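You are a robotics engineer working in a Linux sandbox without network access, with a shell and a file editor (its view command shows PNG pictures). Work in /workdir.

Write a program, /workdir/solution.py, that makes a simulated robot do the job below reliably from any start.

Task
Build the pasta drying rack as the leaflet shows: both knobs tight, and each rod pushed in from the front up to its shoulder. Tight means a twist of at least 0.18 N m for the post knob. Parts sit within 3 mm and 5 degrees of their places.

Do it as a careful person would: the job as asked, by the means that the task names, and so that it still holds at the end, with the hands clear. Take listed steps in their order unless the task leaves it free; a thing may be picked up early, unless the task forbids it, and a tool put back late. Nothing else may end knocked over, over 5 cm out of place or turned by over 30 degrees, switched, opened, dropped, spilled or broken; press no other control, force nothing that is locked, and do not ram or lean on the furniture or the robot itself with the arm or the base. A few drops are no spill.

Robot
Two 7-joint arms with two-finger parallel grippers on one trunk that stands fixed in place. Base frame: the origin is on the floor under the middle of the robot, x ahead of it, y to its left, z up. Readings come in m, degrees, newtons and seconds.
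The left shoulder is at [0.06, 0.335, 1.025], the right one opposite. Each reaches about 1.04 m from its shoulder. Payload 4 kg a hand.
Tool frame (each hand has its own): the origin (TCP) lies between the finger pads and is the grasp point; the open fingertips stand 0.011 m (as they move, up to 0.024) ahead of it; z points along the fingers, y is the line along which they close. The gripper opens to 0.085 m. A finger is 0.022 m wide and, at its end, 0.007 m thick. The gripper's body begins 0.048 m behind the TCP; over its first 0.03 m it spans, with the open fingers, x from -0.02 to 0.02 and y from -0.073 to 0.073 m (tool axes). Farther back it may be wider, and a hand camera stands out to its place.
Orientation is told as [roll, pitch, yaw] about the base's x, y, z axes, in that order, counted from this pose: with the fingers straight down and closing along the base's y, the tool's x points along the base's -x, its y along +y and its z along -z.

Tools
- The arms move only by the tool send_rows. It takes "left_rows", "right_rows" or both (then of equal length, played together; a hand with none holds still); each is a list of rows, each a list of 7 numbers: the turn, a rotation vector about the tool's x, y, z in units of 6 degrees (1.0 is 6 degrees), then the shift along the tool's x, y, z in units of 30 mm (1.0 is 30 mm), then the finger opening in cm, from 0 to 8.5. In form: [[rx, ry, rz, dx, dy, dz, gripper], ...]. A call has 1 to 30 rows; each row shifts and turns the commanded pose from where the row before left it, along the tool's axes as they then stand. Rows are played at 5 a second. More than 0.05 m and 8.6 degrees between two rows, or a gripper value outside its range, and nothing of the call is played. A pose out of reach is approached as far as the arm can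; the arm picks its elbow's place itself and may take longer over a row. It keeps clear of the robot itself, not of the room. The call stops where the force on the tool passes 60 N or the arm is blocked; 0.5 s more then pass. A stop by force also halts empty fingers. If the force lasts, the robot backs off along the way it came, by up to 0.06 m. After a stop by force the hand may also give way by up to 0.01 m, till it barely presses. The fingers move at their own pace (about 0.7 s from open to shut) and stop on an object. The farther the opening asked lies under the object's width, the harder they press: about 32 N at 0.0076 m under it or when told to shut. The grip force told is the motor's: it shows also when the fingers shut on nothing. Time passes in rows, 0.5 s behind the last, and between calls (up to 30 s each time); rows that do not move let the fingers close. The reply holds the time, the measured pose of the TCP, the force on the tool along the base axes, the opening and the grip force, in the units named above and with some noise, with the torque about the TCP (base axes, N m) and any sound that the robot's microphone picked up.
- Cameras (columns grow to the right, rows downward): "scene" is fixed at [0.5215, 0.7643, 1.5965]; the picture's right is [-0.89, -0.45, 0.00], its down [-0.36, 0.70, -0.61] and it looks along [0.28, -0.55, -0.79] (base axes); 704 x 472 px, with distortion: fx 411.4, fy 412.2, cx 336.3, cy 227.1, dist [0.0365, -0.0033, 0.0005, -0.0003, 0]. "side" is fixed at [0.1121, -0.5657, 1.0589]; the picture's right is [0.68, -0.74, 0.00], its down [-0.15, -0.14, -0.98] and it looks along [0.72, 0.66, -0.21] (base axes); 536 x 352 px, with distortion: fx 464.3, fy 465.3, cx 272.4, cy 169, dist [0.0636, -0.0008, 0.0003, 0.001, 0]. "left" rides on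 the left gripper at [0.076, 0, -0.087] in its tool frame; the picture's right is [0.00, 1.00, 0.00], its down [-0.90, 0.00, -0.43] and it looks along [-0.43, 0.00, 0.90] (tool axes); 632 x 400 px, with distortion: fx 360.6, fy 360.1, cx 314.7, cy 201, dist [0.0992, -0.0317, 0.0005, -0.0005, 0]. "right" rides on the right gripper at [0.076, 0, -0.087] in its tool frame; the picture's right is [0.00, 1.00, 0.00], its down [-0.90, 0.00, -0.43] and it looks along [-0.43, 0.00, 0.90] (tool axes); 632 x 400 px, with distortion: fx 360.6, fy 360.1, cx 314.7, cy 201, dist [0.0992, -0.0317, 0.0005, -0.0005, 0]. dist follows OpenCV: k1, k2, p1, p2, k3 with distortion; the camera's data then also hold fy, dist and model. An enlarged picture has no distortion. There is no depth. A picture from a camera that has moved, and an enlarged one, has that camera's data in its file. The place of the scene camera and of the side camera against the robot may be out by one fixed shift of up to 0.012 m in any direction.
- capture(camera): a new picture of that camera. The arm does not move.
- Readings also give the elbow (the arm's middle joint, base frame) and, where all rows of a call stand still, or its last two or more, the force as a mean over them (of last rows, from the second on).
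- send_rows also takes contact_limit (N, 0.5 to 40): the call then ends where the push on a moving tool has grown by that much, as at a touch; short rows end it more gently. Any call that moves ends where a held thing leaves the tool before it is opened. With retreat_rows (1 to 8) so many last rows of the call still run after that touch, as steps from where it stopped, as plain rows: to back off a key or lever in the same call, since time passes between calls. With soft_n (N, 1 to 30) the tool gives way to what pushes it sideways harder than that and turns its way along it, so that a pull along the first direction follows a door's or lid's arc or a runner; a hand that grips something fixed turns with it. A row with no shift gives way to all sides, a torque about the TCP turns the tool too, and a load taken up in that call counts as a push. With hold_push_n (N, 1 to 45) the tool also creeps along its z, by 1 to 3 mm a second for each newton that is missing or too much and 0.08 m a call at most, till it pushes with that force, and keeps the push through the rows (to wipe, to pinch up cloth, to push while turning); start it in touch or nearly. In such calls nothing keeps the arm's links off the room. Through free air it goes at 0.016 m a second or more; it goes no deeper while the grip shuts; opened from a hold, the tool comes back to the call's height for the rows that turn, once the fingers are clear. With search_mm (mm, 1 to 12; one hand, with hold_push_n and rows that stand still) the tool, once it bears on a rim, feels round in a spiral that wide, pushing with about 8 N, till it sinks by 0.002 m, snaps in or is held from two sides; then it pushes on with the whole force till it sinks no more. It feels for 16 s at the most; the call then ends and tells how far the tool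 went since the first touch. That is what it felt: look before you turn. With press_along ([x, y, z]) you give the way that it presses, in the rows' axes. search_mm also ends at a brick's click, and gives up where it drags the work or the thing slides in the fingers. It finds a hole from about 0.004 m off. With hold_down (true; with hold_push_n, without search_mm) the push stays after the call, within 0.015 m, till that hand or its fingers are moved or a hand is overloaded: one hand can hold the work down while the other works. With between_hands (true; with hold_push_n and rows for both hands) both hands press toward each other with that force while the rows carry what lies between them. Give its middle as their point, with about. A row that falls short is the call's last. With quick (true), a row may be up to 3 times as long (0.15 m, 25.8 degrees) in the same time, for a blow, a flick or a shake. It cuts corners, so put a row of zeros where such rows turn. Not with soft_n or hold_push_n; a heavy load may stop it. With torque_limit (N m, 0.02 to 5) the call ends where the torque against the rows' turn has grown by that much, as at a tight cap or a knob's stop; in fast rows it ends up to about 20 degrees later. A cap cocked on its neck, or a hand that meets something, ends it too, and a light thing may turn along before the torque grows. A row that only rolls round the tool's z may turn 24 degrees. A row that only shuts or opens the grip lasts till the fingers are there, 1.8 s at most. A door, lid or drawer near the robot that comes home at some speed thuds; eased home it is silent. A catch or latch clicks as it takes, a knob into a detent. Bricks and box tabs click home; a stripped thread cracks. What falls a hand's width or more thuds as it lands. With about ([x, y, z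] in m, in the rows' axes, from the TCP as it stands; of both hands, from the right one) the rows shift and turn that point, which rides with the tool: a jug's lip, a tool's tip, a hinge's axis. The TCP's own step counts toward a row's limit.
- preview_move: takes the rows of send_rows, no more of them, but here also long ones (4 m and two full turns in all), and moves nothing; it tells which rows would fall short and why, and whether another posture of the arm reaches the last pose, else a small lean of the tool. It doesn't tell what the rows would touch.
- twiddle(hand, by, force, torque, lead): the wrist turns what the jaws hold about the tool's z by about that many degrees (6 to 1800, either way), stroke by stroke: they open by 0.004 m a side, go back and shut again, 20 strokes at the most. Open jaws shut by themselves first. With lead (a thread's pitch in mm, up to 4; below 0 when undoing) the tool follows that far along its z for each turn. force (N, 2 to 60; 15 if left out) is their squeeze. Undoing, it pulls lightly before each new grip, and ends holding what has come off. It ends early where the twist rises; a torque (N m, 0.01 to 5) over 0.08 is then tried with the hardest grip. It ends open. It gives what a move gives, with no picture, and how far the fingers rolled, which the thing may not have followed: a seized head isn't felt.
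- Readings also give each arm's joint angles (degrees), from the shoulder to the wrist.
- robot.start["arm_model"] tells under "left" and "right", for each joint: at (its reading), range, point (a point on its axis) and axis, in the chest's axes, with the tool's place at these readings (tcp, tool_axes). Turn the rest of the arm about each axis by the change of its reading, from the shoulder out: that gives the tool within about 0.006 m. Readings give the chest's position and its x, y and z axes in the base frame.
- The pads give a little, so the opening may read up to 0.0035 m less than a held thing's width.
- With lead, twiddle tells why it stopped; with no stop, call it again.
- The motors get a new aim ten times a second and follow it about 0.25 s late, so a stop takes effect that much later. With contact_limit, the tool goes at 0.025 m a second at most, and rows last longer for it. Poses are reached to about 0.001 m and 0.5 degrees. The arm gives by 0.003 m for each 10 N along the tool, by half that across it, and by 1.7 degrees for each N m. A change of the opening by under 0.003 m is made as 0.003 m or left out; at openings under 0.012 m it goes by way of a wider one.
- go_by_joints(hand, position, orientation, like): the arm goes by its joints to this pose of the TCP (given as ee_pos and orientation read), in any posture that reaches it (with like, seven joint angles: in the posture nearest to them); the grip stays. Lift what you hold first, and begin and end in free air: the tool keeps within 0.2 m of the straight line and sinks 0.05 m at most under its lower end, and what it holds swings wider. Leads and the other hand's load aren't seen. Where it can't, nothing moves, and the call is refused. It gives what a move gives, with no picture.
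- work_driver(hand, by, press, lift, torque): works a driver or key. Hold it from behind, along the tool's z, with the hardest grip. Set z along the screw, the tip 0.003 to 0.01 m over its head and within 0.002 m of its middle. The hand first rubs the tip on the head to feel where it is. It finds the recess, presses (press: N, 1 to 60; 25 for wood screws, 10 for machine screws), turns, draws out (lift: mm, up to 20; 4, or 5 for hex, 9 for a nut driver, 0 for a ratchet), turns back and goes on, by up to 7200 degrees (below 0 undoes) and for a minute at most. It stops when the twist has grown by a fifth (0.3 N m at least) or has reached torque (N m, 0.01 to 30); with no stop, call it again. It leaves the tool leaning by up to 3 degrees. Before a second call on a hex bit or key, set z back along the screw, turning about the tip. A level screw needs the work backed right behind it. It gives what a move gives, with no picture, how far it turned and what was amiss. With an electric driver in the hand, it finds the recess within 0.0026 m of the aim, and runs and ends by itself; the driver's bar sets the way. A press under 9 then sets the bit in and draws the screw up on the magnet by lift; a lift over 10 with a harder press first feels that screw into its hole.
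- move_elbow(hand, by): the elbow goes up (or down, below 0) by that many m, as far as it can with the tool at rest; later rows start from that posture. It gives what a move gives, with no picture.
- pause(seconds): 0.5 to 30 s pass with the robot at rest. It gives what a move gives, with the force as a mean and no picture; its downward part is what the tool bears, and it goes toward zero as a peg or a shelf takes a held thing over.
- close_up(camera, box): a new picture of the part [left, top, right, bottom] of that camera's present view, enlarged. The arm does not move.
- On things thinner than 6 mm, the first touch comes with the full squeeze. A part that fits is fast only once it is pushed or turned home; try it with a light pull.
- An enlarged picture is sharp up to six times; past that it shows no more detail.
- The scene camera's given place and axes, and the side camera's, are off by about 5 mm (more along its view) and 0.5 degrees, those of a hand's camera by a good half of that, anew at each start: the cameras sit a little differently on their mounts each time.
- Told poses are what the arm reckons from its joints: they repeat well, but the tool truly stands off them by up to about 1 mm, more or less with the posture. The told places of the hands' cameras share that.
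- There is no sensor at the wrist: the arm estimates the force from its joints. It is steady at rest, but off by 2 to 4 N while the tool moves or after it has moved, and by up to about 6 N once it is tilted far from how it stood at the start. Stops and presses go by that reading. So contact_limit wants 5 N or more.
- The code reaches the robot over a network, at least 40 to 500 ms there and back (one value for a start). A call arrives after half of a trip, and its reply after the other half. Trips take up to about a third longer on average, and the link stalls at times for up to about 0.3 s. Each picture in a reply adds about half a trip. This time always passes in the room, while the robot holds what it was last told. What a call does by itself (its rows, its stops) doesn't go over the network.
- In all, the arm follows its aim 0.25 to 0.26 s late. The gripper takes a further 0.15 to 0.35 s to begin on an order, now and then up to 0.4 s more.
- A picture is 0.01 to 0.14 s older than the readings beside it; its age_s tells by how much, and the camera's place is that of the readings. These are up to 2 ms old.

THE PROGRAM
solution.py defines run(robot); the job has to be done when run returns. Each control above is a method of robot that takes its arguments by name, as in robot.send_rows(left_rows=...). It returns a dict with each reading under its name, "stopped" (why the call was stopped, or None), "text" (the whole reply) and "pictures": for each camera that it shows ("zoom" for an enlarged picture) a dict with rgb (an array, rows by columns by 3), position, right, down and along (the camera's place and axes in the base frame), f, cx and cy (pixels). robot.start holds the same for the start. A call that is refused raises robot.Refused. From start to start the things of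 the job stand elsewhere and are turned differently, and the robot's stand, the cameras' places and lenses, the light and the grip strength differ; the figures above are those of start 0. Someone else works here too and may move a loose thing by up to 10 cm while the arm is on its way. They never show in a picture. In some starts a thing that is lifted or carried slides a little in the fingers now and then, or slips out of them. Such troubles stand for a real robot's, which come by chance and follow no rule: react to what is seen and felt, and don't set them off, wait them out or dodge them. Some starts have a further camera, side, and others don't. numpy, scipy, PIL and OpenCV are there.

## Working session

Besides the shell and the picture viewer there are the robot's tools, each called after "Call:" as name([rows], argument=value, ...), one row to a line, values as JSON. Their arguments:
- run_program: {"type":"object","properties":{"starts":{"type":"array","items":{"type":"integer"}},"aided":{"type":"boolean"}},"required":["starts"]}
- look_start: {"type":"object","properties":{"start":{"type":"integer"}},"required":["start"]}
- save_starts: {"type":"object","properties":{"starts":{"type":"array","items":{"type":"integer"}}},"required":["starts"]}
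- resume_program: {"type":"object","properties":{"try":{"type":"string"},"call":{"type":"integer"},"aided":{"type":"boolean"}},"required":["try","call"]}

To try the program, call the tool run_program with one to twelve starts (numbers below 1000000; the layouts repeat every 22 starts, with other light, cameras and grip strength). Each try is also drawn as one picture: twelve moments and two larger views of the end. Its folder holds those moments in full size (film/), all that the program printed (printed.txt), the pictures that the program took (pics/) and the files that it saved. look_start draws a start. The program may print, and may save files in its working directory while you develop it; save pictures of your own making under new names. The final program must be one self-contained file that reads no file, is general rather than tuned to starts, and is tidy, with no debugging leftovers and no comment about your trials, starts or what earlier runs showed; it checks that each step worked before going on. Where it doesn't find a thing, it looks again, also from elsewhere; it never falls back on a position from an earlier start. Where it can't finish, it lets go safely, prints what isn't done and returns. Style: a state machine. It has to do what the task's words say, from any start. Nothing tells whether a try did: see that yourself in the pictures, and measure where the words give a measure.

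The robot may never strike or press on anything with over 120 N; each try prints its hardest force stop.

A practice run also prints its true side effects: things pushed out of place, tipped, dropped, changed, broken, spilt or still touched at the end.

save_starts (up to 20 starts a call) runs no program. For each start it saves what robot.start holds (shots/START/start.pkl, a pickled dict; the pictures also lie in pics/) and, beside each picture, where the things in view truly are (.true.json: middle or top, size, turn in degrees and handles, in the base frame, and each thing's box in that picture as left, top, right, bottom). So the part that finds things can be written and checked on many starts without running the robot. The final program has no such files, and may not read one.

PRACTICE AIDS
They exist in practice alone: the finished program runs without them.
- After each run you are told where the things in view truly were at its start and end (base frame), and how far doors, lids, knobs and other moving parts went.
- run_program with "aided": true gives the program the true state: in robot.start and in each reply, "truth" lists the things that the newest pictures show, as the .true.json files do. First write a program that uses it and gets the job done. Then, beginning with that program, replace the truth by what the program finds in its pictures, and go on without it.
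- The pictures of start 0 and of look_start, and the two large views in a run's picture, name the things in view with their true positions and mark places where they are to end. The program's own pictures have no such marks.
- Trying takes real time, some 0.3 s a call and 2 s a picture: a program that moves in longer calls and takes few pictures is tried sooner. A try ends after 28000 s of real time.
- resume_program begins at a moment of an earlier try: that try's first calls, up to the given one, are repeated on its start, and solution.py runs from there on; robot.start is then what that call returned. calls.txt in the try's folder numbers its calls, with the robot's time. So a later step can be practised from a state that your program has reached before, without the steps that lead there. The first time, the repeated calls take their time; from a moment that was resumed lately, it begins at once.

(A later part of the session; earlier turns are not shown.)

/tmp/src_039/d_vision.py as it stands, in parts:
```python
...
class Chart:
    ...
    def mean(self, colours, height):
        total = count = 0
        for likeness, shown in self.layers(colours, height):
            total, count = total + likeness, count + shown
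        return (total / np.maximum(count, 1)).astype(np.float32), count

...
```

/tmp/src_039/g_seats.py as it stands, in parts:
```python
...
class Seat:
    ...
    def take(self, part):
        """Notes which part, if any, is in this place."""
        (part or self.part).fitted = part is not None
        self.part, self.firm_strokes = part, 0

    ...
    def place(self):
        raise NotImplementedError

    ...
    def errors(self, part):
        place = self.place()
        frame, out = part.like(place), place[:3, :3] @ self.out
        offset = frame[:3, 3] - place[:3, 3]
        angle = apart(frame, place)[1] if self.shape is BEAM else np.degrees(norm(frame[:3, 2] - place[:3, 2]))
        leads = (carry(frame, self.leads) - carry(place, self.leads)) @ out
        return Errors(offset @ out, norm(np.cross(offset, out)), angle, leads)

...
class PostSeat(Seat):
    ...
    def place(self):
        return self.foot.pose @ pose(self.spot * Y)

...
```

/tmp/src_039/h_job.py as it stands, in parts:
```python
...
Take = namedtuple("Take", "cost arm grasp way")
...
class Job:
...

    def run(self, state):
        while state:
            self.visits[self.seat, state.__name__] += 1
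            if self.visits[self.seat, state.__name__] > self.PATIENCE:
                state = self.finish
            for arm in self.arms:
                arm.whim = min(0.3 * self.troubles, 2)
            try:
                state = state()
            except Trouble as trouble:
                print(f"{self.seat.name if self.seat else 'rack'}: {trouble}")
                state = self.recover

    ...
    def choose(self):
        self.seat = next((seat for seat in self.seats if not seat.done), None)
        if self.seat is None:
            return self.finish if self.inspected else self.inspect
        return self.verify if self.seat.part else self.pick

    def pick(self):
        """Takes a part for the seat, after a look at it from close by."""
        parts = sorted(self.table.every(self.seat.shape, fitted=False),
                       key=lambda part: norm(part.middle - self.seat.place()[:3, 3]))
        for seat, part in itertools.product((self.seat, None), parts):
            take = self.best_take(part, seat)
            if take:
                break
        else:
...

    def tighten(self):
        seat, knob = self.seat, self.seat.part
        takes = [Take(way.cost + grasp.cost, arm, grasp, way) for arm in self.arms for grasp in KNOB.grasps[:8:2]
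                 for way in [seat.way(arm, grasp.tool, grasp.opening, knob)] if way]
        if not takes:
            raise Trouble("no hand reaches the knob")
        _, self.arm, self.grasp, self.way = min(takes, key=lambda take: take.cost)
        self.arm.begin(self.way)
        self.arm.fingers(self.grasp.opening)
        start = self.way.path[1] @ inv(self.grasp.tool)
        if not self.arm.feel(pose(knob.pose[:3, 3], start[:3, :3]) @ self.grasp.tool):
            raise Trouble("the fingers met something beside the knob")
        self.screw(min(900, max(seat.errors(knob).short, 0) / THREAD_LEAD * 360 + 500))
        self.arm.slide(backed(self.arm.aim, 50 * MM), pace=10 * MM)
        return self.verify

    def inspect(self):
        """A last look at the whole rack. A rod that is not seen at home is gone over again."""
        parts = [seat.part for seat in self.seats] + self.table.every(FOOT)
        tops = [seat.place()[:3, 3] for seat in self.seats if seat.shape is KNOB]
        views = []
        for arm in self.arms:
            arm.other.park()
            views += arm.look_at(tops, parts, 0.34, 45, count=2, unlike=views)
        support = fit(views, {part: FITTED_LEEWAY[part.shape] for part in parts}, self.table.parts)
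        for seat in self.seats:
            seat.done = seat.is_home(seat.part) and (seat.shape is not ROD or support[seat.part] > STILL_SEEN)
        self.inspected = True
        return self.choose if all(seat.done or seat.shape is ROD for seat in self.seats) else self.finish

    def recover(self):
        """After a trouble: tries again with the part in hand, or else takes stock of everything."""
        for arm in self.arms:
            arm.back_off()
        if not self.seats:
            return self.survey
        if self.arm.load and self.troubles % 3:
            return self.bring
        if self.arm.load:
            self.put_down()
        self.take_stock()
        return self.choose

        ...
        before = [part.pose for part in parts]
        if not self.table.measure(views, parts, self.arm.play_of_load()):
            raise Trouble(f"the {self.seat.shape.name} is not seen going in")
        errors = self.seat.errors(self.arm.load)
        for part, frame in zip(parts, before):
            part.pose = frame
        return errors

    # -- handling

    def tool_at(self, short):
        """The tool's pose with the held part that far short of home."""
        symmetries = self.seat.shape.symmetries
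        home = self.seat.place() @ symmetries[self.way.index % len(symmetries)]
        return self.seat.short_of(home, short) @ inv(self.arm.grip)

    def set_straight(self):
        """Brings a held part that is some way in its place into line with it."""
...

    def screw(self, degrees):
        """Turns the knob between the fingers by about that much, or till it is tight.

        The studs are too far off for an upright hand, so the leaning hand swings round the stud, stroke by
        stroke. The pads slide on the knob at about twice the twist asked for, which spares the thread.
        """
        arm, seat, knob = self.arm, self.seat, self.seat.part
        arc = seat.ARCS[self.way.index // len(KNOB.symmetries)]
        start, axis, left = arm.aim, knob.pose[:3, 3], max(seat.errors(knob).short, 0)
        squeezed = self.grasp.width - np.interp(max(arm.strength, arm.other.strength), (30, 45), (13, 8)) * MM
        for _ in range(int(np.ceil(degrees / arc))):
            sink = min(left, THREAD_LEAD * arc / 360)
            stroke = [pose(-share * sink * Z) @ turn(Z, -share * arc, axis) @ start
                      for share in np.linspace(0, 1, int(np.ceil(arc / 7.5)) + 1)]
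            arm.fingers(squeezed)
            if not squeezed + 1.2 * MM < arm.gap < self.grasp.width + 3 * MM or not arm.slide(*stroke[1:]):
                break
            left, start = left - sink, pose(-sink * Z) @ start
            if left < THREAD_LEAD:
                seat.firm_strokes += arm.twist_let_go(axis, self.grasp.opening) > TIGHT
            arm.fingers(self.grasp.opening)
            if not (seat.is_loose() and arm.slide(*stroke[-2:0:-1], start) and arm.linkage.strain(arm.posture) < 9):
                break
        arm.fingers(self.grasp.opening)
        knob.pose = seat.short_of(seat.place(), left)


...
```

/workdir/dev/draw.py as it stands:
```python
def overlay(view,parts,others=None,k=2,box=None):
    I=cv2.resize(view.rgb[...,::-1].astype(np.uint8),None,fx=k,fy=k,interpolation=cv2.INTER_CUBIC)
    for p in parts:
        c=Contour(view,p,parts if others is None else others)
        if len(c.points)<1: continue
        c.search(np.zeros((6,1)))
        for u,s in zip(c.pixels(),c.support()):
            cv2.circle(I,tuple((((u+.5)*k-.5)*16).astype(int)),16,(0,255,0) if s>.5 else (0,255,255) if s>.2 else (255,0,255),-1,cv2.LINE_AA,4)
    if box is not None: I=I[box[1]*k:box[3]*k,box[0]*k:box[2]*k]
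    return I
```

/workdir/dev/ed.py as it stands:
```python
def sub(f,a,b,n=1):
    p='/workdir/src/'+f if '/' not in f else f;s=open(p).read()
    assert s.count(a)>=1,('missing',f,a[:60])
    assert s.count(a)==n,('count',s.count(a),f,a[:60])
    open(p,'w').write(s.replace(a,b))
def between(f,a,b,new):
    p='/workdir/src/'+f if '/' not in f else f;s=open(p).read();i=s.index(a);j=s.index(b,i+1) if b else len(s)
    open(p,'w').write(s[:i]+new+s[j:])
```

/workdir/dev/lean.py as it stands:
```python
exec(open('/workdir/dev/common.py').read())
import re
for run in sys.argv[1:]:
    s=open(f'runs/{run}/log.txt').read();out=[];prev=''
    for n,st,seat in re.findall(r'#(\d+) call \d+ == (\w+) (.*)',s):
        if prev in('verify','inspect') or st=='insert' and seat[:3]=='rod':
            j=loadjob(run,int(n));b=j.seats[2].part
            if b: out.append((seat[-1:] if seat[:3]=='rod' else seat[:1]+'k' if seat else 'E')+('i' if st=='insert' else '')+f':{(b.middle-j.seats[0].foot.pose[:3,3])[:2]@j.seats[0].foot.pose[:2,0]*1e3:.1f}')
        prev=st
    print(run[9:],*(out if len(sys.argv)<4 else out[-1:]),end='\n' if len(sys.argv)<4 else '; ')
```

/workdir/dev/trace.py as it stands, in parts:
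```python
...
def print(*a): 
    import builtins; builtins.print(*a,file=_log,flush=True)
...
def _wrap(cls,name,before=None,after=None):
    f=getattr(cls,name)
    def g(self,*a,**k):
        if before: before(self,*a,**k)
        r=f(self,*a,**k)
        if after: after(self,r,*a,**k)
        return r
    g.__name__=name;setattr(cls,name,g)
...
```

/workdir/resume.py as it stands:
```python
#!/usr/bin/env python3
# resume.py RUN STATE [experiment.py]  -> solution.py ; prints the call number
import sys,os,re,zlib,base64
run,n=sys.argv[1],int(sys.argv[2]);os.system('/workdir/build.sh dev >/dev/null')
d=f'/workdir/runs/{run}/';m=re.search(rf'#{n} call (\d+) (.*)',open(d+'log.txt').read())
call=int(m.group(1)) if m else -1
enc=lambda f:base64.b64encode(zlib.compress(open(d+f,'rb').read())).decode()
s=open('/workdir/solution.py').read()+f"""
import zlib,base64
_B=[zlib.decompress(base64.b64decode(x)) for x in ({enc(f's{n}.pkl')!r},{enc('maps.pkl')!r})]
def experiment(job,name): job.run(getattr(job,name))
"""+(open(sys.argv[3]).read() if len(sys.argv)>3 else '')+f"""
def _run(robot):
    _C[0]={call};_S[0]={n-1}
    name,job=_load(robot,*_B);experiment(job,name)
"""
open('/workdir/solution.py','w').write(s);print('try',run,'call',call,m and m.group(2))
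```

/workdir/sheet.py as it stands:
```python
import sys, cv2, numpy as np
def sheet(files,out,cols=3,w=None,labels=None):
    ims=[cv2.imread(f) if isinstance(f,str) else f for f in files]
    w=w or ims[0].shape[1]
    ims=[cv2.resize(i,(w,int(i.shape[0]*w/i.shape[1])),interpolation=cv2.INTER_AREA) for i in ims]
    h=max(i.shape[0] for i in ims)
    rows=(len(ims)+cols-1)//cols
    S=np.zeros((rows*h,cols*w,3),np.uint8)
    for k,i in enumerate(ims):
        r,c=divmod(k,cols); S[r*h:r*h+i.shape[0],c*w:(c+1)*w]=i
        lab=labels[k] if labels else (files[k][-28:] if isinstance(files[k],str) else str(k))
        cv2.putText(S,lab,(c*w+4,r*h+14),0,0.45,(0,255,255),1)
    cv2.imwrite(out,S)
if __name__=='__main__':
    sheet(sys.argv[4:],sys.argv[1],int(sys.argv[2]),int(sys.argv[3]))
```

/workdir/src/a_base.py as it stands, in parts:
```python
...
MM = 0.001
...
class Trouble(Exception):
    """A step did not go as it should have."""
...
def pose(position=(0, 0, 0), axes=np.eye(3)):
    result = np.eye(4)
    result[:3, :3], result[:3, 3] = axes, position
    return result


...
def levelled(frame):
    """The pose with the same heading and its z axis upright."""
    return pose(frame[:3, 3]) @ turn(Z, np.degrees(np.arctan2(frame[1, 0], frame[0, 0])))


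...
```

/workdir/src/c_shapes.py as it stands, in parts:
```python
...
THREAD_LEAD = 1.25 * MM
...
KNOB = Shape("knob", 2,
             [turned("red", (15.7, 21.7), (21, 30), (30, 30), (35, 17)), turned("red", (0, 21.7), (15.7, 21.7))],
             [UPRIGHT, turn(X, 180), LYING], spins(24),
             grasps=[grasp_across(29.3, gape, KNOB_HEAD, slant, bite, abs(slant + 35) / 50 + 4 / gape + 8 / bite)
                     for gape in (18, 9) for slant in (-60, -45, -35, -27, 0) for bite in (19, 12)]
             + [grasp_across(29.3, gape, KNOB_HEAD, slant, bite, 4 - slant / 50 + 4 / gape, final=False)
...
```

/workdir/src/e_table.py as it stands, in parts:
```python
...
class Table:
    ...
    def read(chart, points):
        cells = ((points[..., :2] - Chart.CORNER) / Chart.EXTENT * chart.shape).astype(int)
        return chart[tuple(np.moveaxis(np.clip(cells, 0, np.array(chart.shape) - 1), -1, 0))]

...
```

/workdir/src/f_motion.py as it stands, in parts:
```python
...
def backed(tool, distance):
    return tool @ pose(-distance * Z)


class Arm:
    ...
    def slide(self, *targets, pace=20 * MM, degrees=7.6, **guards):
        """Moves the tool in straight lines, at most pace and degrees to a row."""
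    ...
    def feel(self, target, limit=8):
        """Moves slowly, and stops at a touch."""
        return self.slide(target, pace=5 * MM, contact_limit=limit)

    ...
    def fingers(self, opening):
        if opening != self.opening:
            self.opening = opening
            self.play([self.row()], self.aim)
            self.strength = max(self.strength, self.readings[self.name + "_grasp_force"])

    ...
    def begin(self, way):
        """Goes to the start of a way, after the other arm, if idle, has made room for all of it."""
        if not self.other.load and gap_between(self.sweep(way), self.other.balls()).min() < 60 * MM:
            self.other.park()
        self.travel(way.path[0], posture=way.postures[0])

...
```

```bash
cd /workdir && ls runs/040_start70400 | head -30 && tail -15 runs/040_start70400/log.txt && cat ends.sh brief.sh && cat dev/common.py && cat dev/trace.py
```

```text
calls.txt
film
film.png
fit10.jpg
fit100.jpg
fit101.jpg
fit101.pkl
fit102.jpg
fit102.pkl
fit103.jpg
fit104.jpg
fit104.pkl
fit105.jpg
fit105.pkl
fit106.jpg
fit106.pkl
fit107.jpg
fit107.pkl
fit108.jpg
fit108.pkl
fit109.jpg
fit109.pkl
fit11.jpg
fit11.pkl
fit110.jpg
fit110.pkl
fit12.jpg
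fit12.pkl
fit13.jpg
fit13.pkl
[2215s cpu 80] #107 call 1134 == inspect 
    fit110 post 0.89/0.8 | post 0.91/1.1 | beam 0.65/0.9 | knob 0.84/2.4 | knob 0.77/4.7 | rod 0.83/0.8 | rod 0.84/1.1 | rod 0.84/0.8 | rod 0.85/1.1 | rod 0.82/1.1 | rod 0.82/1.8 | foot 0.91/0.8
    home right post True [-0.   0.7  0.6]
    home left post True [-0.2  0.3  0.6]
    home beam True [0.3 0.4 0.3 0.1 0.4]
    home right knob True [-0.5  0.4  0.4]
    home left knob True [-0.5  0.3  0.5]
    home rod 1 True [0.8 1.2 2.7]
    home rod 2 True [0.7 0.7 2.6]
    home rod 3 True [0.7 0.8 3. ]
    home rod 4 True [0.5 1.  2.2]
    home rod 5 True [0.7 1.  2.2]
    home rod 6 True [0.8 1.  2.2]
[2255s cpu 82] #108 call 1148 == finish 
The rack is built.
#!/bin/bash
# last inspection of each run: angle (and short) of each part
for r in "$@"; do echo -n "$r: "; grep "    home" runs/$r/log.txt | tail -11 | sed -E 's/.*\[ *(\S+) +(\S+) +([0-9.]+).*/\1\/\2\/\3/' | tr '\n' ' '; echo; done
#!/bin/bash
# troubles and notable lines of a run
for r in "$@"; do echo "--- $r: $(grep '^\[' runs/$r/log.txt | tail -1)"; awk '/^\[/{st=$4" "$6} /^[a-zA-Z]/{print st, $0} /REFUSED|posture off|^    !/{print st, $0} /== (regrasp|turn_rack|square)/{print}' runs/$r/log.txt | cut -c1-150 | head -${N:-25}; done
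import pickle,sys,time,glob
for _f in sorted(glob.glob('/workdir/src/[a-z]_*.py')): exec(compile(open(_f).read(),_f,'exec'))
sys.path.insert(0,'/workdir')
from sheet import sheet
np.set_printoptions(precision=2,suppress=True,linewidth=170)
exec(open('/workdir/dev/draw.py').read())
TRUTH=pickle.load(open('/workdir/truth_all.pkl','rb'))
S0=pickle.load(open('/workdir/shots/0/start.pkl','rb'))
class FA:
    def __init__(s,h): s.name=h;s.mount=np.zeros(6);s.table_tint=np.zeros(3);s.K=Linkage(S0['arm_model'][h],pose(S0['chest position'],np.array(S0['chest axes']).T))
def tool_of(L,h): return pose(L[h+'_ee_pos'],Rotation.from_euler('xyz',L[h+'_orientation'],degrees=True).as_matrix()@np.diag([-1,1,-1]))
def load(run):
    D=pickle.load(open(f'/workdir/runs/{run}/d.pkl','rb'));A={h:FA(h) for h in('left','right')};V=[]
    for d in D:
        L=d['last'];cs=[];rs=[]
        for h in A:
            q=L[h+'_joint angles'];c,r=A[h].K.balls(q,hand_balls(L[h+'_finger_gap']));cs.append(c[0]+tool_of(L,h)[:3,3]-A[h].K.forward(q)[0][:3,3]);rs.append(r)
        v=View(d['pic'],A[d['h']],(np.vstack(cs),np.concatenate(rs)));v.tag=d['tag'];V.append(v)
    return A,V
class _U(pickle.Unpickler):
    def persistent_load(s,i):
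        if i=='robot': return None
        if i.startswith('class '): return globals()[i[6:]]
        return next(x for x in SHAPES if x.name==i)
def loadfit(run,n):
    vs,lee,b,others=_U(open(f'/workdir/runs/{run}/fit{n}.pkl','rb')).load();V=[]
    for pic,mount,tint,rng in vs:
        a=FA('left');a.mount=mount;a.table_tint=tint
        v=View(pic,a,(pic['position'][None]+pic['along']*50,np.array([0.01])));v.arm_range=rng.astype('f4');V.append(v)
    after={p:p.pose for p in b}
    for p in b: p.pose=b[p]
    return V,lee,after,others
def loadjob(run,n):
    name,job=_U(open(f'/workdir/runs/{run}/s{n}.pkl','rb')).load()
    job.table.inside,job.table.room=[m.astype(float) for m in pickle.load(open(f'/workdir/runs/{run}/maps.pkl','rb'))]
    return job
def rectify(v,frame,z0,z1,w=14,k=6):
    eye=carry(inv(frame),v.pose[:3,3]);side=unit(np.cross(Z,eye))
    zs=np.arange(z0*k,z1*k)/k*MM;ws=np.arange(-w*k,w*k)/k*MM
    P=zs[None,:,None]*Z+ws[:,None,None]*side
    I=cv2.remap(v.rgb,v.project(carry(frame,P)).astype('f4'),None,cv2.INTER_CUBIC).clip(0,255)[...,::-1].astype('u1').copy()
    for z in range(z0,z1):
        if z%5==0: cv2.line(I,((z-z0)*k,0),((z-z0)*k,22 if z%10==0 else 10),(0,0,255) if z else (0,255,255),1)
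    return I
def loadpics(run,files=None,first=8):
    import json,os
    A={h:FA(h) for h in('left','right')};V=[]
    fs=files or sorted([f for f in glob.glob(f'/workdir/runs/{run}/pics/*.png') if '/000_' not in f],key=lambda f:int(os.path.basename(f).split('_')[0]))[:first]
    for f in fs:
        d=json.load(open(f[:-3]+'json'));d['rgb']=cv2.imread(f)[...,::-1];h='left' if 'left' in f else 'right'
        cam=pose(d['position'],np.column_stack([d[k] for k in('right','down','along')]));b=hand_balls(.085)
        V.append(View(d,A[h],(carry(cam@inv(CAMERA),b[:,:3]),b[:,3])))
    return V
# ---- development tracing (not part of the final program)
import time as _time, pickle as _pickle, traceback as _tb
np.set_printoptions(precision=1,suppress=True,linewidth=200)
_log=open('log.txt','w');_J=[None];_N=[0];_C=[0]
def print(*a): 
    import builtins; builtins.print(*a,file=_log,flush=True)
def _E(e): return np.r_[e[0]*1e3,e[1]*1e3,e[2],e[3]*1e3 if len(e[3])>1 else []]
def _now(): return _J[0].arms[0].readings['time_s']
def _wrap(cls,name,before=None,after=None):
    f=getattr(cls,name)
    def g(self,*a,**k):
        if before: before(self,*a,**k)
        r=f(self,*a,**k)
        if after: after(self,r,*a,**k)
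        return r
    g.__name__=name;setattr(cls,name,g)
class _P(_pickle.Pickler):
    def persistent_id(s,o):
        if isinstance(o,Shape): return o.name
        if _J[0] and o is _J[0].arms[0].robot: return 'robot'
        if isinstance(o,type) and globals().get(o.__name__) is o and o.__name__!='Rotation': return 'class '+o.__name__
def _dump(o,f):
    with open(f,'wb') as h: _P(h).dump(o)
_S=[0]
def _state(name):
    def b(self):
        _J[0]=self;_S[0]+=1;print(f'[{_now():.0f}s cpu {_time.process_time():.0f}] #{_S[0]} call {_C[0]} == {name} {self.seat.name if self.seat else ""}')
        for k in ('pictures','truth'): self.arms[0].readings.pop(k,None)
        t=self.table;big=t.inside,t.room
        if t.room is not None and not os.path.exists('maps.pkl'): _pickle.dump([x.astype('f2') for x in big],open('maps.pkl','wb'))
        t.inside=t.room=None
        try:_dump((name,self),f's{_S[0]}.pkl')
        except Exception as e: print('no dump',e)
        t.inside,t.room=big
    _wrap(Job,name,b)
import os
for _n in 'survey pick bring regrasp line_up insert release verify tighten recover finish inspect'.split():
    if hasattr(Job,_n): _state(_n)
def _called(self,r,control,**k):
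    ex=[l for l in r['text'].split('\n') if l and not l.startswith(('stops so','left_','right_','chest','time_s','left joints','right joints'))]
    if ex and control!='capture' and 'torque_limit' not in k: print('    !',self.name,control,[e[:110] for e in ex],r.get(self.name+'_ft_force'))
    if control=='go_by_joints':
        d=np.array(r[self.name+'_joint angles'])-k['like']
        if np.abs(d).max()>15: print('    posture off',self.name,np.array(k['like']).round(),d.round())
    if control=='capture': _N[0]+=1
def _count(self,*a,**k): _C[0]+=1
_wrap(Arm,'call',_count,after=_called)
def _pic(self,v): v.n=_N[0]
_wrap(Arm,'picture',after=_pic)
_wrap(Arm,'begin',lambda s,w:print('    begin',s.name,f'cost {w.cost:.2f} idx {w.index}',w.postures[0].round(),w.path[0][:3,3]*1000))
_wrap(Job,'close_on',lambda s,p,t,path:print('    take',t.arm.name,f'cost {t.cost:.2f} at',t.grasp.tool[:3,3]*1000,'z',t.grasp.tool[:3,2].round(2)*10,'open',round(t.grasp.opening*1000)),lambda s,r,p,t,path:print('    gap',t.arm.gap,t.arm.readings[t.arm.name+'_grasp_force']))
_wrap(Job,'glance',after=lambda s,r:print('    glance',_E(r)))
_wrap(Job,'screw',after=lambda s,r,*a:print('    screwed',a,r,s.arm.posture))
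_wrap(Seat,'is_home',after=lambda s,r,p:print('    home',s.name,r,_E(s.errors(p))))
def _fl0(s,v,**k): s._g=s.arm.grip
def _fl1(s,r,v,**k):
    six=difference(s.arm.grip,s._g);p=s.arm.load;sup=fitted_alone(v,p.shape,p.pose,ARM_LEEWAY*.01,[o for o in s.table.parts if o.fitted])[0];_F[0]+=1
    print(f'    load{_F[0]} {sup:.2f}',(carry(s.arm.grip,p.shape.middle)-carry(s._g,p.shape.middle))*1e3,np.degrees(six[3:]))
    cv2.imwrite(f'fit{_F[0]}.jpg',np.hstack([overlay(x,[p],s.table.parts,k=1) for x in v]))
_wrap(Job,'find_load',_fl0,_fl1)
def _ad0(s,*a): s._n=len(s.parts)
def _ad1(s,r,*a):
    if _S[0]>1: print('    adopted',[(p.shape.name,p.middle*1e3) for p in s.parts[s._n:]])
_wrap(Table,'adopt',_ad0,_ad1)
_fit=fit;_F=[0]
def fit(views,leeways,others,mounts=False):
    b={p:p.pose for p in leeways};nud=[v.nudge for v in views];r=_fit(views,leeways,others,mounts)
    import sys
    if sys._getframe(1).f_code.co_name not in('fitted_alone',):
        _F[0]+=1
        def d(p):
            six=difference(p.pose,b[p]);return f'{p.shape.name} {r[p]:.2f} {(p.middle-carry(b[p],p.shape.middle))*1000} {np.degrees(six[3:])}' if len(leeways)<4 else f'{p.shape.name} {r[p]:.2f}/{norm(six[:3])*1000:.1f}'
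        print(f'    fit{_F[0]}',' | '.join(d(p) for p in leeways if r[p]>0 or len(leeways)<4))
        if len(views)<=4:
            ims=[overlay(v,list(leeways),others,k=1) for v in views];cv2.imwrite(f'fit{_F[0]}.jpg',np.hstack(ims))
            _dump(([(dict(rgb=v.rgb.astype('u1'),f=v.focal[0],fy=v.focal[1],cx=v.centre[0],cy=v.centre[1],dist=v.distortion,position=v.told[:3,3],right=v.told[:3,0],down=v.told[:3,1],along=v.told[:3,2]),v.arm.mount,v.arm.table_tint,v.arm_range.astype('f2')) for v in views],leeways,b,list(others)),f'fit{_F[0]}.pkl')
    return r
_run=run
def run(robot):
    try: _run(robot)
    except Exception: print(_tb.format_exc());raise

_SCR=[None]
def _s0(s,*a): _SCR[0]=[f'[{s.arm.strength}N]']
def _s1(s,r,*a): print('    twists',' '.join(_SCR[0]));_SCR[0]=None
_wrap(Job,'screw',_s0,_s1)
_wrap(Arm,'twist_let_go',after=lambda s,r,*a:_SCR[0].append(f'{r*100:.0f}'))
_call0=Arm.call
def _call(self,control,**k):
    if control!='go_by_joints': return _call0(self,control,**k)
    line=np.linspace(self.posture,k['like'],20);B=self.linkage.balls(line,hand_balls(self.gap));g=gap_between(B,self.other.balls(hand_balls(self.other.gap)))
    rec=dict(h=self.name,a=self.posture,b=k['like'],o=self.other.posture,ga=self.gap,go=self.other.gap,g=g,ok=False)
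    try:
        r=_call0(self,control,**k);rec['ok']=True;return r
    except NoWay: _C[0]-=1;print('    REFUSED gaps',(g[[0,-1]]*1e3),round(g.min()*1e3),self.posture.round(),np.round(k['like']));raise
    finally: _pickle.dump(rec,open('legs.pkl','ab'))
Arm.call=_call
class _U(_pickle.Unpickler):
    def persistent_load(s,i):
        if i=='robot': return s.robot
        if i.startswith('class '): return globals()[i[6:]]
        return next(x for x in SHAPES if x.name==i)
def _load(robot,blob,maps):
    import io
    u=_U(io.BytesIO(blob));u.robot=robot;name,job=u.load()
    job.table.inside,job.table.room=[m.astype(float) for m in _pickle.loads(maps)]
    if robot is not None: job.arms[0].readings.update({k:v for k,v in robot.start.items() if k.startswith(('left_','right_','time'))})
    _J[0]=job;return name,job
```

```bash
cd /workdir && python3 dev/lean.py 040_start70400; python3 dev/lean.py 040_start81203; ls runs | grep -E "start(0|22|44|66)$"; cat src/d_vision.py
```

```text
70400 rk:-1.5 rk:-0.7 rk:-2.0 lk:-1.9 lk:-1.7 lk:-1.7 lk:-2.7 1:-3.4 1i:-3.1 1:0.3 2:0.4 2i:0.9 3:1.1 3i:0.6 4:0.9 4i:0.3 5:0.4 5i:1.0 6:1.1 6i:1.1 6i:1.2 E:1.8 E:1.8
81203 rk:1.8 rk:0.9 rk:0.8 lk:0.2 lk:0.8 lk:0.9 1:0.3 1i:0.5 2:0.4 2i:0.4 3:0.9 3i:0.7 4:0.6 4i:0.9 5:1.1 5i:0.6 6:0.9 6i:0.8 E:0.8 E:-1.1
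003_start0
011_start0
019_start0
032_start22
035_start66
# ---------------------------------------------------------------- seeing

# Tint of each material against the table top, as log(red / green) and log(blue / green),
# the spread of both, and the range of its log brightness against the table top.
MATERIALS = {
    "table": ((0.0, 0.0), (0.12, 0.10), (-1.5, 1.0)),
    "floor": ((0.75, -0.47), (0.22, 0.15), (-1.5, 1.5)),
    "marble": ((0.27, -0.22), (0.09, 0.09), (-0.8, 2.0)),
    "steel": ((0.23, -0.18), (0.10, 0.10), (-1.0, 2.0)),
    "beech": ((0.44, -0.49), (0.13, 0.12), (-0.8, 2.0)),
    "oak": ((0.58, -0.54), (0.15, 0.11), (-1.0, 2.0)),
    "walnut": ((0.62, -0.45), (0.16, 0.14), (-2.5, -0.2)),
    "red": ((1.30, -0.22), (0.33, 0.18), (-2.5, 1.0)),
    "green": ((-0.25, -0.48), (0.22, 0.16), (-2.5, 1.0)),
}


class View:
    """A picture of a hand camera, with the camera's place and what the arms hide in it."""

    def __init__(self, picture, arm, arm_balls):
        self.rgb = np.asarray(picture["rgb"], np.float32)
        self.size = np.array(self.rgb.shape[1::-1])
        self.focal = np.array([picture["f"], picture.get("fy", picture["f"])])
        self.centre = np.array([picture["cx"], picture["cy"]])
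        self.distortion = np.array(picture.get("dist", [0] * 5), float)
        axes = Rotation.from_matrix(np.column_stack([picture[key] for key in ("right", "down", "along")]))
        self.arm, self.told, self.nudge = arm, pose(picture["position"], axes.as_matrix()), np.zeros(6)
        self.tint, self.maps = self.tints(), {}
        self.arm_range = self.range_to(*arm_balls)

    @property
    def pose(self):
        return self.told @ small_move(self.arm.mount + self.nudge)

    def tints(self):
        """Each pixel's tint against the table top, with what glare and a clipped red have washed out put back."""
        rgb = cv2.GaussianBlur(self.rgb, (0, 0), 0.8)
        red, green, blue = np.moveaxis(np.log(rgb + 4), 2, 0)
        tint = np.dstack([red - green, blue - green, green])
        top = (blue - red > 0.25) & (blue > green) & (green > 3.8)
        if top.mean() > 0.03:
            self.arm.table_tint = np.median(tint[top], axis=0)
        tint -= self.arm.table_tint
        glare = np.interp(rgb.max(axis=2, keepdims=True), (160, 215, 250), (0, 0.2, 0.6))
        tint[..., :2] += glare * (tint[..., :2] - MATERIALS["steel"][0])
        tint[..., 0] += (rgb[..., 0] > 251) * np.clip(1.4 * (green - blue), 0, 0.15)
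        return tint

    def range_to(self, centres, radii):
        """For every fourth pixel, how far away the nearest of the balls is."""
        pixels = np.dstack(np.meshgrid(*(np.arange(1.5, n, 4) for n in self.size)))
        flat = cv2.undistortPoints(((pixels - self.centre) / self.focal).reshape(-1, 1, 2), np.eye(3), self.distortion)
        rays = unit(np.c_[flat[:, 0], np.ones(len(flat))]).astype(np.float32)
        centres, radii = carry(inv(self.pose), centres), np.maximum(radii, 7 * MM)
        ahead = (centres[:, 2] > 0) & (norm(centres, axis=1) > radii + 12 * MM)
        along = rays @ centres[ahead].T.astype(np.float32)
        inside = along ** 2 + (radii ** 2 - dot(centres, centres))[ahead].astype(np.float32)
        return np.where(inside > 0, along, np.inf).min(axis=1, initial=np.inf).reshape(pixels.shape[:2])

    def likeness(self, colour):
        """For each pixel, from 0 to 1, how much it looks like the material."""
        if colour not in self.maps:
            tint, spread, (darkest, lightest) = MATERIALS[colour]
            off = np.sum(((self.tint[..., :2] - tint) / spread) ** 2, axis=-1)
            off += ((self.tint[..., 2] - np.clip(self.tint[..., 2], darkest, lightest)) / 0.15) ** 2
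            self.maps[colour] = (1 / (1 + (off / 2.2) ** 3)).astype(np.float32)
        return self.maps[colour]

    def project(self, points):
        local = carry(inv(self.pose), points)
        flat = np.clip(local[..., :2] / np.maximum(local[..., 2:], MM), -1.3, 1.3)
        k1, k2, p1, p2, k3 = self.distortion
        r2 = dot(flat, flat)[..., None]
        flat = flat * (1 + r2 * (k1 + r2 * (k2 + r2 * k3)) + 2 * (flat @ (p2, p1))[..., None]) + r2 * (p2, p1)
        return flat * self.focal + self.centre

    def shows(self, points, parts=()):
        """Which of the points are in the picture, hidden neither by an arm nor by one of the parts."""
        pixels, eye = self.project(points), self.pose[:3, 3]
        shown = np.all((pixels > 3) & (pixels < self.size - 4), axis=-1)
        column, row = (pixels[shown] // 4).astype(int).T
        shown[shown] = norm(points[shown] - eye, axis=-1) < self.arm_range[row, column]
        return shown & in_sight(eye, points, parts)


def in_sight(eye, points, parts):
    clear = np.ones(len(points), bool)
    for part in parts:
        back = inv(part.pose)
        local_eye, local = carry(back, eye), carry(back, points)
        for solid in part.shape.solids:
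            clear &= solid.entry(local_eye, local) > 1
    return clear


def sample(image, pixels):
    return cv2.remap(image, pixels.astype(np.float32), None, cv2.INTER_LINEAR, borderMode=cv2.BORDER_REPLICATE)


class Contour:
    """The outline that a part should show in a view, and where the picture has it."""

    def __init__(self, view, part, others):
        eye = view.pose[:3, 3]
        local_eye = carry(inv(part.pose), eye)
        pieces = part.shape.solids + part.shape.holes
        outlines = [piece.outline(local_eye) for piece in pieces]
        colours = np.repeat([piece.colour for piece in pieces], [len(outline[0]) for outline in outlines])
        points, ways, outward = (np.concatenate(column) for column in zip(*outlines))
        beside = points + outward * norm(points - local_eye, axis=1, keepdims=True) * 2 / view.focal[0]
        keep = view.shows(carry(part.pose, beside), [other for other in others if other is not part])
        for solid in part.shape.solids:
            keep &= (colours == "hole") | (solid.entry(local_eye, beside) > np.where(colours == solid.colour, 9, 1))
        self.view, self.part, self.points, self.colours = view, part, points[keep], colours[keep]
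        here, ahead, aside = (self.pixels(step[keep] * MM) for step in (0 * ways, ways, outward))
        self.normals = unit(ahead - here)[:, ::-1] * (1, -1)
        self.normals *= np.sign(dot(self.normals, aside - here))[:, None]
        self.found, self.quality = here, np.zeros(len(here))

    def pixels(self, step=0):
        return self.view.project(carry(self.part.pose, self.points + step))

    def misses(self):
        return dot(self.normals, self.found - self.pixels())

    def slopes(self):
        """How the outline moves, in pixels, with the part's pose and with the camera's."""
        camera, points = self.view.pose, carry(self.part.pose, self.points)
        local = carry(inv(camera), points)
        pull = np.c_[self.normals, -dot(self.normals, local[:, :2]) / local[:, 2]] * self.view.focal[0] / local[:, 2:]
        base = pull @ camera[:3, :3].T
        return np.c_[base, np.cross(points - self.part.pose[:3, 3], base)], -np.c_[pull, np.cross(local, pull)]

    def search(self, spread):
        """Looks across the outline for the edge of each point's material, as far as the pose may be out."""
        here = self.pixels()
        reach = np.clip(2.8 * norm(self.slopes()[0] @ spread, axis=1), 2.5, 45)[:, None]
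        steps = np.arange(-int(reach.max()) - 4, int(reach.max()) + 5)
        line = here[:, None] + steps[:, None] * self.normals[:, None]
        lines = [line + k * (self.normals[:, ::-1] * (1, -1))[:, None] for k in (-1, 0, 1)]
        rgb = np.mean([sample(self.view.rgb, pixels) for pixels in lines], axis=0)
        inner, outer, change = rgb[:, :-4], rgb[:, 4:], (rgb[:, 3:-1] - rgb[:, 1:-3]) / 2
        shading = dot(change, unit(inner))
        strength = np.sqrt(np.maximum(dot(change, change) - 0.94 * shading ** 2, 0))
        plausible = np.zeros_like(strength)
        for colour in set(self.colours):
            rows = self.colours == colour
            if colour == "hole":
                strength[rows] = np.maximum(shading[rows], 0) * 0.4
                plausible[rows] = np.clip(3 * (1 - inner[rows].sum(axis=2) / (outer[rows].sum(axis=2) + 1)), 0, 1)
            else:
                like = sample(self.view.likeness(colour), line[rows])
                plausible[rows] = like[:, :-4] * (1 - 0.7 * like[:, 4:])
        before, at, after = strength[:, :-2], strength[:, 1:-1], strength[:, 2:]
        quality = plausible[:, 1:-1] * at ** 2 / (at ** 2 + 16) * (at >= np.maximum(before, after))
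        offsets = steps[3:-3] + np.clip((after - before) / (4 * at - 2 * (before + after) + 1e-6), -0.5, 0.5)
        quality *= np.abs(offsets) < reach
        best = np.arange(len(here)), np.argmax(quality * np.exp(-(offsets / reach) ** 2), axis=1)
        self.found, self.quality = here + offsets[best][:, None] * self.normals, quality[best]

    def support(self):
        """For each point, from 0 to 1, how well the picture bears it out."""
        return np.minimum(self.quality * 4, 1) * np.exp(-(self.misses() / 1.5) ** 2)


def leeway(level, height, tilt, heading):
    """The six ways (columns) in which a pose may be out: in mm level and in height, in degrees of tilt and heading."""
    return np.diag(np.r_[np.array([level, level, height]) * MM, np.radians([tilt, tilt, heading])])


ARM_LEEWAY = leeway(0.7, 0.7, 0.1, 0.1)
MOUNT_LEEWAY = leeway(3, 4, 0.4, 0.4)
INDEPENDENT_POINTS = 40                         # an outline counts for no more points, as they err together


def fit(views, leeways, others, mounts=False):
    """Moves the parts, the keys of leeways, till their outlines agree with the views.

    Each view is nudged too, so parts seen together come out right against each other.
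    With mounts, the cameras' seats on the hands are measured as well.
    Returns for each part the share of its outline that the pictures bear out.
    """
    parts = list(leeways)
    arms = list(dict.fromkeys(view.arm for view in views)) if mounts else []
    slots = {item: np.arange(6) + 6 * k for k, item in enumerate(parts + views + arms)}
    plays = [*leeways.values()] + [ARM_LEEWAY] * len(views) + [MOUNT_LEEWAY] * len(arms)
    stiffness = block_diag(*(inv(play @ play.T) for play in plays))
    first = [part.pose for part in parts]
    for narrowing in (1, 0.6, 0.3, 0.12, 0, 0):
        contours = [Contour(view, part, others) for view in views for part in parts]
        contours = [contour for contour in contours if len(contour.points) > 3]
        for contour in contours:
            contour.search(np.c_[leeways[contour.part], MOUNT_LEEWAY if mounts else ARM_LEEWAY] * narrowing)
        for easing in (1, 0.5, 0.25):
            offsets = ([difference(part.pose, old) for part, old in zip(parts, first)]
                       + [view.nudge for view in views] + [arm.mount for arm in arms])
            matrix, vector = stiffness.copy(), -stiffness @ np.concatenate(offsets)
            for contour in contours:
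                by_part, by_camera = contour.slopes()
                items = [contour.part, contour.view] + [contour.view.arm] * mounts
                columns = np.concatenate([slots[item] for item in items])
                slopes, misses = np.hstack([by_part] + [by_camera] * (len(items) - 1)), contour.misses()
                scale = 0.7 + norm(by_part @ leeways[contour.part], axis=1) * narrowing * easing
                share = min(1, INDEPENDENT_POINTS / len(misses))
                weighted = slopes.T * share * contour.quality / (1 + (misses / scale) ** 2) / scale
                matrix[np.ix_(columns, columns)] += weighted @ slopes
                vector[columns] += weighted @ misses
            step = np.linalg.solve(matrix, vector)
            for part in parts:
                part.pose = moved(part.pose, step[slots[part]])
            for view in views:
                view.nudge = view.nudge + step[slots[view]]
            for arm in arms:
                arm.mount = arm.mount + step[slots[arm]]
    support = {part: np.concatenate([c.support() for c in contours if c.part is part] + [np.zeros(5)])
               for part in parts}
    return {part: values.mean() for part, values in support.items()}


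def fitted_alone(views, shape, frame, play, others):
    """The support for a part of that shape near a pose, and the pose that fits best. The views stay as they are."""
    part, nudges = Part(shape, frame), [view.nudge for view in views]
    support = fit(views, {part: play}, others)[part]
    for view, nudge in zip(views, nudges):
        view.nudge = nudge
    return support, part.pose


class Chart:
    """The views laid together as seen from above."""

    CORNER, EXTENT = np.array([0.2, -1.0]), np.array([1.15, 2.05])

    def __init__(self, views, standing=(), cell=3 * MM):
        self.views, self.standing, self.cell = views, standing, cell
        self.grid = self.CORNER + cell * np.dstack(np.indices((self.EXTENT / cell).astype(int)))

    def layers(self, colours, height):
        """For each view the likeness to the colours in a level plane, and where it shows that plane."""
        points = np.dstack([self.grid, np.full(self.grid.shape[:2], height)])
        for view in self.views:
            shown = view.shows(points.reshape(-1, 3), self.standing).reshape(points.shape[:2])
            pixels = view.project(points)
            yield np.array([sample(view.likeness(colour), pixels) * shown for colour in colours]), shown

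    def mean(self, colours, height):
        total = count = 0
        for likeness, shown in self.layers(colours, height):
            total, count = total + likeness, count + shown
        return (total / np.maximum(count, 1)).astype(np.float32), count

    def sharpest(self, colour, heights):
        """The height at which the views agree best on where the colour is."""
        def agreement(height):
            (likeness,), count = self.mean([colour], height)
            return np.sum(likeness ** 2 * (count > 1) * count) / (np.sum(likeness * (count > 1) * count) + 1)
        return max(heights, key=agreement)

    def stencil(self, shape, frame, colours):
        """For each colour, the weights that pick out the shape lying in that pose."""
        radius = int(norm(carry(frame, shape.corners)[:, :2], axis=1).max() / self.cell) + 8
        masks = np.zeros((len(colours), 2 * radius + 1, 2 * radius + 1), np.float32)
        for solid in shape.solids:
            corners = (carry(frame, solid.corners)[:, 1::-1] / self.cell + radius) * 16
            cv2.fillConvexPoly(masks[colours.index(solid.colour)], cv2.convexHull(corners.astype(np.int32)), 1, shift=4)
        away = ndimage.distance_transform_edt(masks.sum(axis=0) == 0) * self.cell
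        border = (away > 4 * MM) & (away < 14 * MM)
        masks /= masks.sum(axis=(1, 2), keepdims=True)
        masks[0] -= border / border.sum()
        masks[1:] *= 0.3
        return masks

    def guesses(self, shape, level, region, most):
        """Spots in the region where the shape may lie on a top of that height, the likeliest first."""
        colours = list(dict.fromkeys(solid.colour for solid in shape.solids))
        stance = shape.stances[0]
        layers, _ = self.mean(colours, level + 0.6 * carry(stance, shape.corners)[:, 2].max())
        headings = np.arange(0, 1 if shape is KNOB else 360 if len(colours) > 1 else 180, 4)
        score, heading = np.zeros(layers.shape[1:]), np.zeros(layers.shape[1:])
        for angle in headings:
            masks = self.stencil(shape, turn(Z, angle) @ stance, colours)
            match = sum(cv2.filter2D(layer, -1, mask) for layer, mask in zip(layers, masks))
            score, heading = np.maximum(score, match), np.where(match > score, angle, heading)
        score, result = score * region, []
        while len(result) < most and score.max() > 0.25:
            cell = np.unravel_index(score.argmax(), score.shape)
            spot = pose(np.r_[self.grid[cell], level]) @ turn(Z, heading[cell])
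            result.append(spot)
            corners = (carry(spot @ stance, shape.corners)[:, :2] - self.CORNER)[:, ::-1] / self.cell
            hull = cv2.convexHull(corners.round().astype(np.int32))
            cv2.fillConvexPoly(score, hull, 0)
            cv2.polylines(score, [hull], True, 0, 3)
        return result
```

```bash
cd /workdir && python3 - <<'P'
exec(open('/workdir/dev/ed.py').read())
f='h_job.py'
import os
print(open('/workdir/dev/ed.py').read())
P
```

```text
def sub(f,a,b,n=1):
    p='/workdir/src/'+f if '/' not in f else f;s=open(p).read()
    assert s.count(a)>=1,('missing',f,a[:60])
    assert s.count(a)==n,('count',s.count(a),f,a[:60])
    open(p,'w').write(s.replace(a,b))
def between(f,a,b,new):
    p='/workdir/src/'+f if '/' not in f else f;s=open(p).read();i=s.index(a);j=s.index(b,i+1) if b else len(s)
    open(p,'w').write(s[:i]+new+s[j:])
```

```bash
cd /workdir && python3 - <<'P'
exec(open('/workdir/dev/ed.py').read())
f='h_job.py'
between(f,'''        if self.seat is None:
            return self.finish if self.inspected''','''    def pick(self):''','''        if self.seat:
            return self.verify if self.seat.part else self.pick
        if not self.inspected:
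            return self.inspect
        return self.plumb if norm(self.lean()) > 1.4 * MM and self.visits[None, "plumb"] < 3 else self.finish

''')
between(f,'''    def tighten(self):''','''    def inspect(self):''','''    def tighten(self):
        self.reach_round(self.seat)
        self.screw(min(900, max(self.seat.errors(self.seat.part).short, 0) / THREAD_LEAD * 360 + 500))
        self.arm.slide(backed(self.arm.aim, 50 * MM), pace=10 * MM)
        return self.verify

''')
sub(f,'''        tops = [seat.place()[:3, 3] for seat in self.seats if seat.shape is KNOB]
''','''        tops = [seat.place()[:3, 3] for seat in self.knob_seats]
''')
sub(f,'''    def recover(self):''','''    def plumb(self):
        """The rack can stick leaning in the play of its sockets. It is then set upright by a knob."""
        lean, self.inspected = self.lean(), False
        self.reach_round(max(self.knob_seats, key=lambda seat: seat.part.middle @ lean))
        self.arm.fingers(self.grasp.width - 4 * MM)
        self.arm.feel(pose(-lean) @ self.arm.aim)
        self.arm.fingers(self.grasp.opening)
        self.arm.slide(backed(self.arm.aim, 50 * MM), pace=10 * MM)
        return self.inspect

    def recover(self):''')
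sub(f,'''    def run(self, state):''','''    @property
    def knob_seats(self):
        return [seat for seat in self.seats if seat.shape is KNOB]

    def run(self, state):''')
sub(f,'''    # -- handling
''','''    def lean(self):
        """How far the knobs are seen to stand before or behind the sockets, as a vector."""
        foot = self.seats[0].foot.pose
        offset = np.mean([seat.part.middle for seat in self.knob_seats], axis=0) - foot[:3, 3]
        return foot[:3, 0] * (offset @ foot[:3, 0])

    # -- handling
''')
sub(f,'''    def screw(self, degrees):''','''    def reach_round(self, seat):
        """Puts the open fingers round a knob that is on its stud."""
        takes = [Take(way.cost + grasp.cost, arm, grasp, way) for arm in self.arms for grasp in KNOB.grasps[:8:2]
                 for way in [seat.way(arm, grasp.tool, grasp.opening, seat.part)] if way]
        if not takes:
            raise Trouble("no hand reaches the knob")
        _, self.arm, self.grasp, self.way = min(takes, key=lambda take: take.cost)
        self.arm.begin(self.way)
        self.arm.fingers(self.grasp.opening)
        start = self.way.path[1] @ inv(self.grasp.tool)
        if not self.arm.feel(pose(seat.part.pose[:3, 3], start[:3, :3]) @ self.grasp.tool):
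            raise Trouble("the fingers met something beside the knob")

    def screw(self, degrees):''')
sub('/workdir/dev/trace.py',"finish inspect'.split()","finish inspect plumb'.split()")
sub('/workdir/dev/trace.py',"_wrap(Job,'screw',after","_wrap(Job,'lean',after=lambda s,r:print('    lean',r*1e3))\n_wrap(Job,'screw',after")
P
awk 'length>120' src/*.py
cat > /tmp/exp.py <<'P'
def experiment(job,name):
    f=job.seats[0].foot;f.pose=levelled(f.pose)
    job.run(getattr(job,name))
P
./resume.py 040_start70400 107 /tmp/exp.py; cat simall.sh
```

```text
try 040_start70400 call 1134 == inspect 
#!/bin/bash
cd /workdir; export OMP_NUM_THREADS=1 OPENBLAS_NUM_THREADS=1
printf '%s\n' "$@" | xargs -P2 -I{} sh -c 'timeout 250 python3 dev/sim.py {} > /tmp/sim_{}.txt 2>&1'
for n in "$@"; do cat /tmp/sim_$n.txt; done | sed -E 's/(\([0-9]+\)) \1( \1)*/\1/g' | cut -c1-200
```

Call:
resume_program(try="040_start70400", call=1134)

```text
start 70400: the program ran to its end; ended at 2878 s after 330 calls; force stops 0; side effects: none; picture: runs/041_start70400/film.png
truly, at the start (base frame, m): pasta rack foot middle [0.902, 0.139, 0.755], turned -82.0 degrees; rack post middle [0.719, 0.459, 0.752], turned -94.0 degrees; rack post middle [0.75, 0.552, 0.752], turned -72.0 degrees; cross beam middle [0.753, 0.372, 0.754], turned -175.0 degrees; drying rod middle [0.686, -0.034, 0.747], turned 97.0 degrees; drying rod middle [0.724, -0.163, 0.764], turned -72.0 degrees; drying rod middle [0.735, -0.197, 0.764], turned -72.0 degrees; drying rod middle [0.746, -0.232, 0.764], turned -72.0 degrees; drying rod middle [0.757, -0.266, 0.764], turned -72.0 degrees; drying rod middle [0.768, -0.3, 0.764], turned -72.0 degrees; post knob middle [0.704, 0.153, 0.757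], turned -125.0 degrees; post knob middle [0.75, 0.277, 0.757], turned -91.0 degrees; rod rest middle [0.735, -0.215, 0.752], turned -72.0 degrees
truly, at the end (base frame, m): pasta rack foot middle [0.902, 0.139, 0.755], turned -82.0 degrees; rack post middle [0.922, 0.0, 0.873], turned -85.0 degrees; rack post middle [0.882, 0.277, 0.873], turned -82.0 degrees; cross beam middle [0.903, 0.138, 0.974], turned 98.0 degrees; drying rod middle [0.921, 0.04, 0.974], turned -82.0 degrees; drying rod middle [0.892, 0.237, 0.974], turned 83.0 degrees; drying rod middle [0.882, 0.196, 0.973], turned 82.0 degrees; drying rod middle [0.894, 0.158, 0.974], turned -68.0 degrees; drying rod middle [0.91, 0.119, 0.974], turned 83.0 degrees; drying rod middle [0.916, 0.08, 0.974], turned 85.0 degrees; post knob middle [0.922, 0.0, 1.005], turned -156.0 degrees; post knob middle [0.902, 0.168, 0.784], turned -86.0 degrees
```

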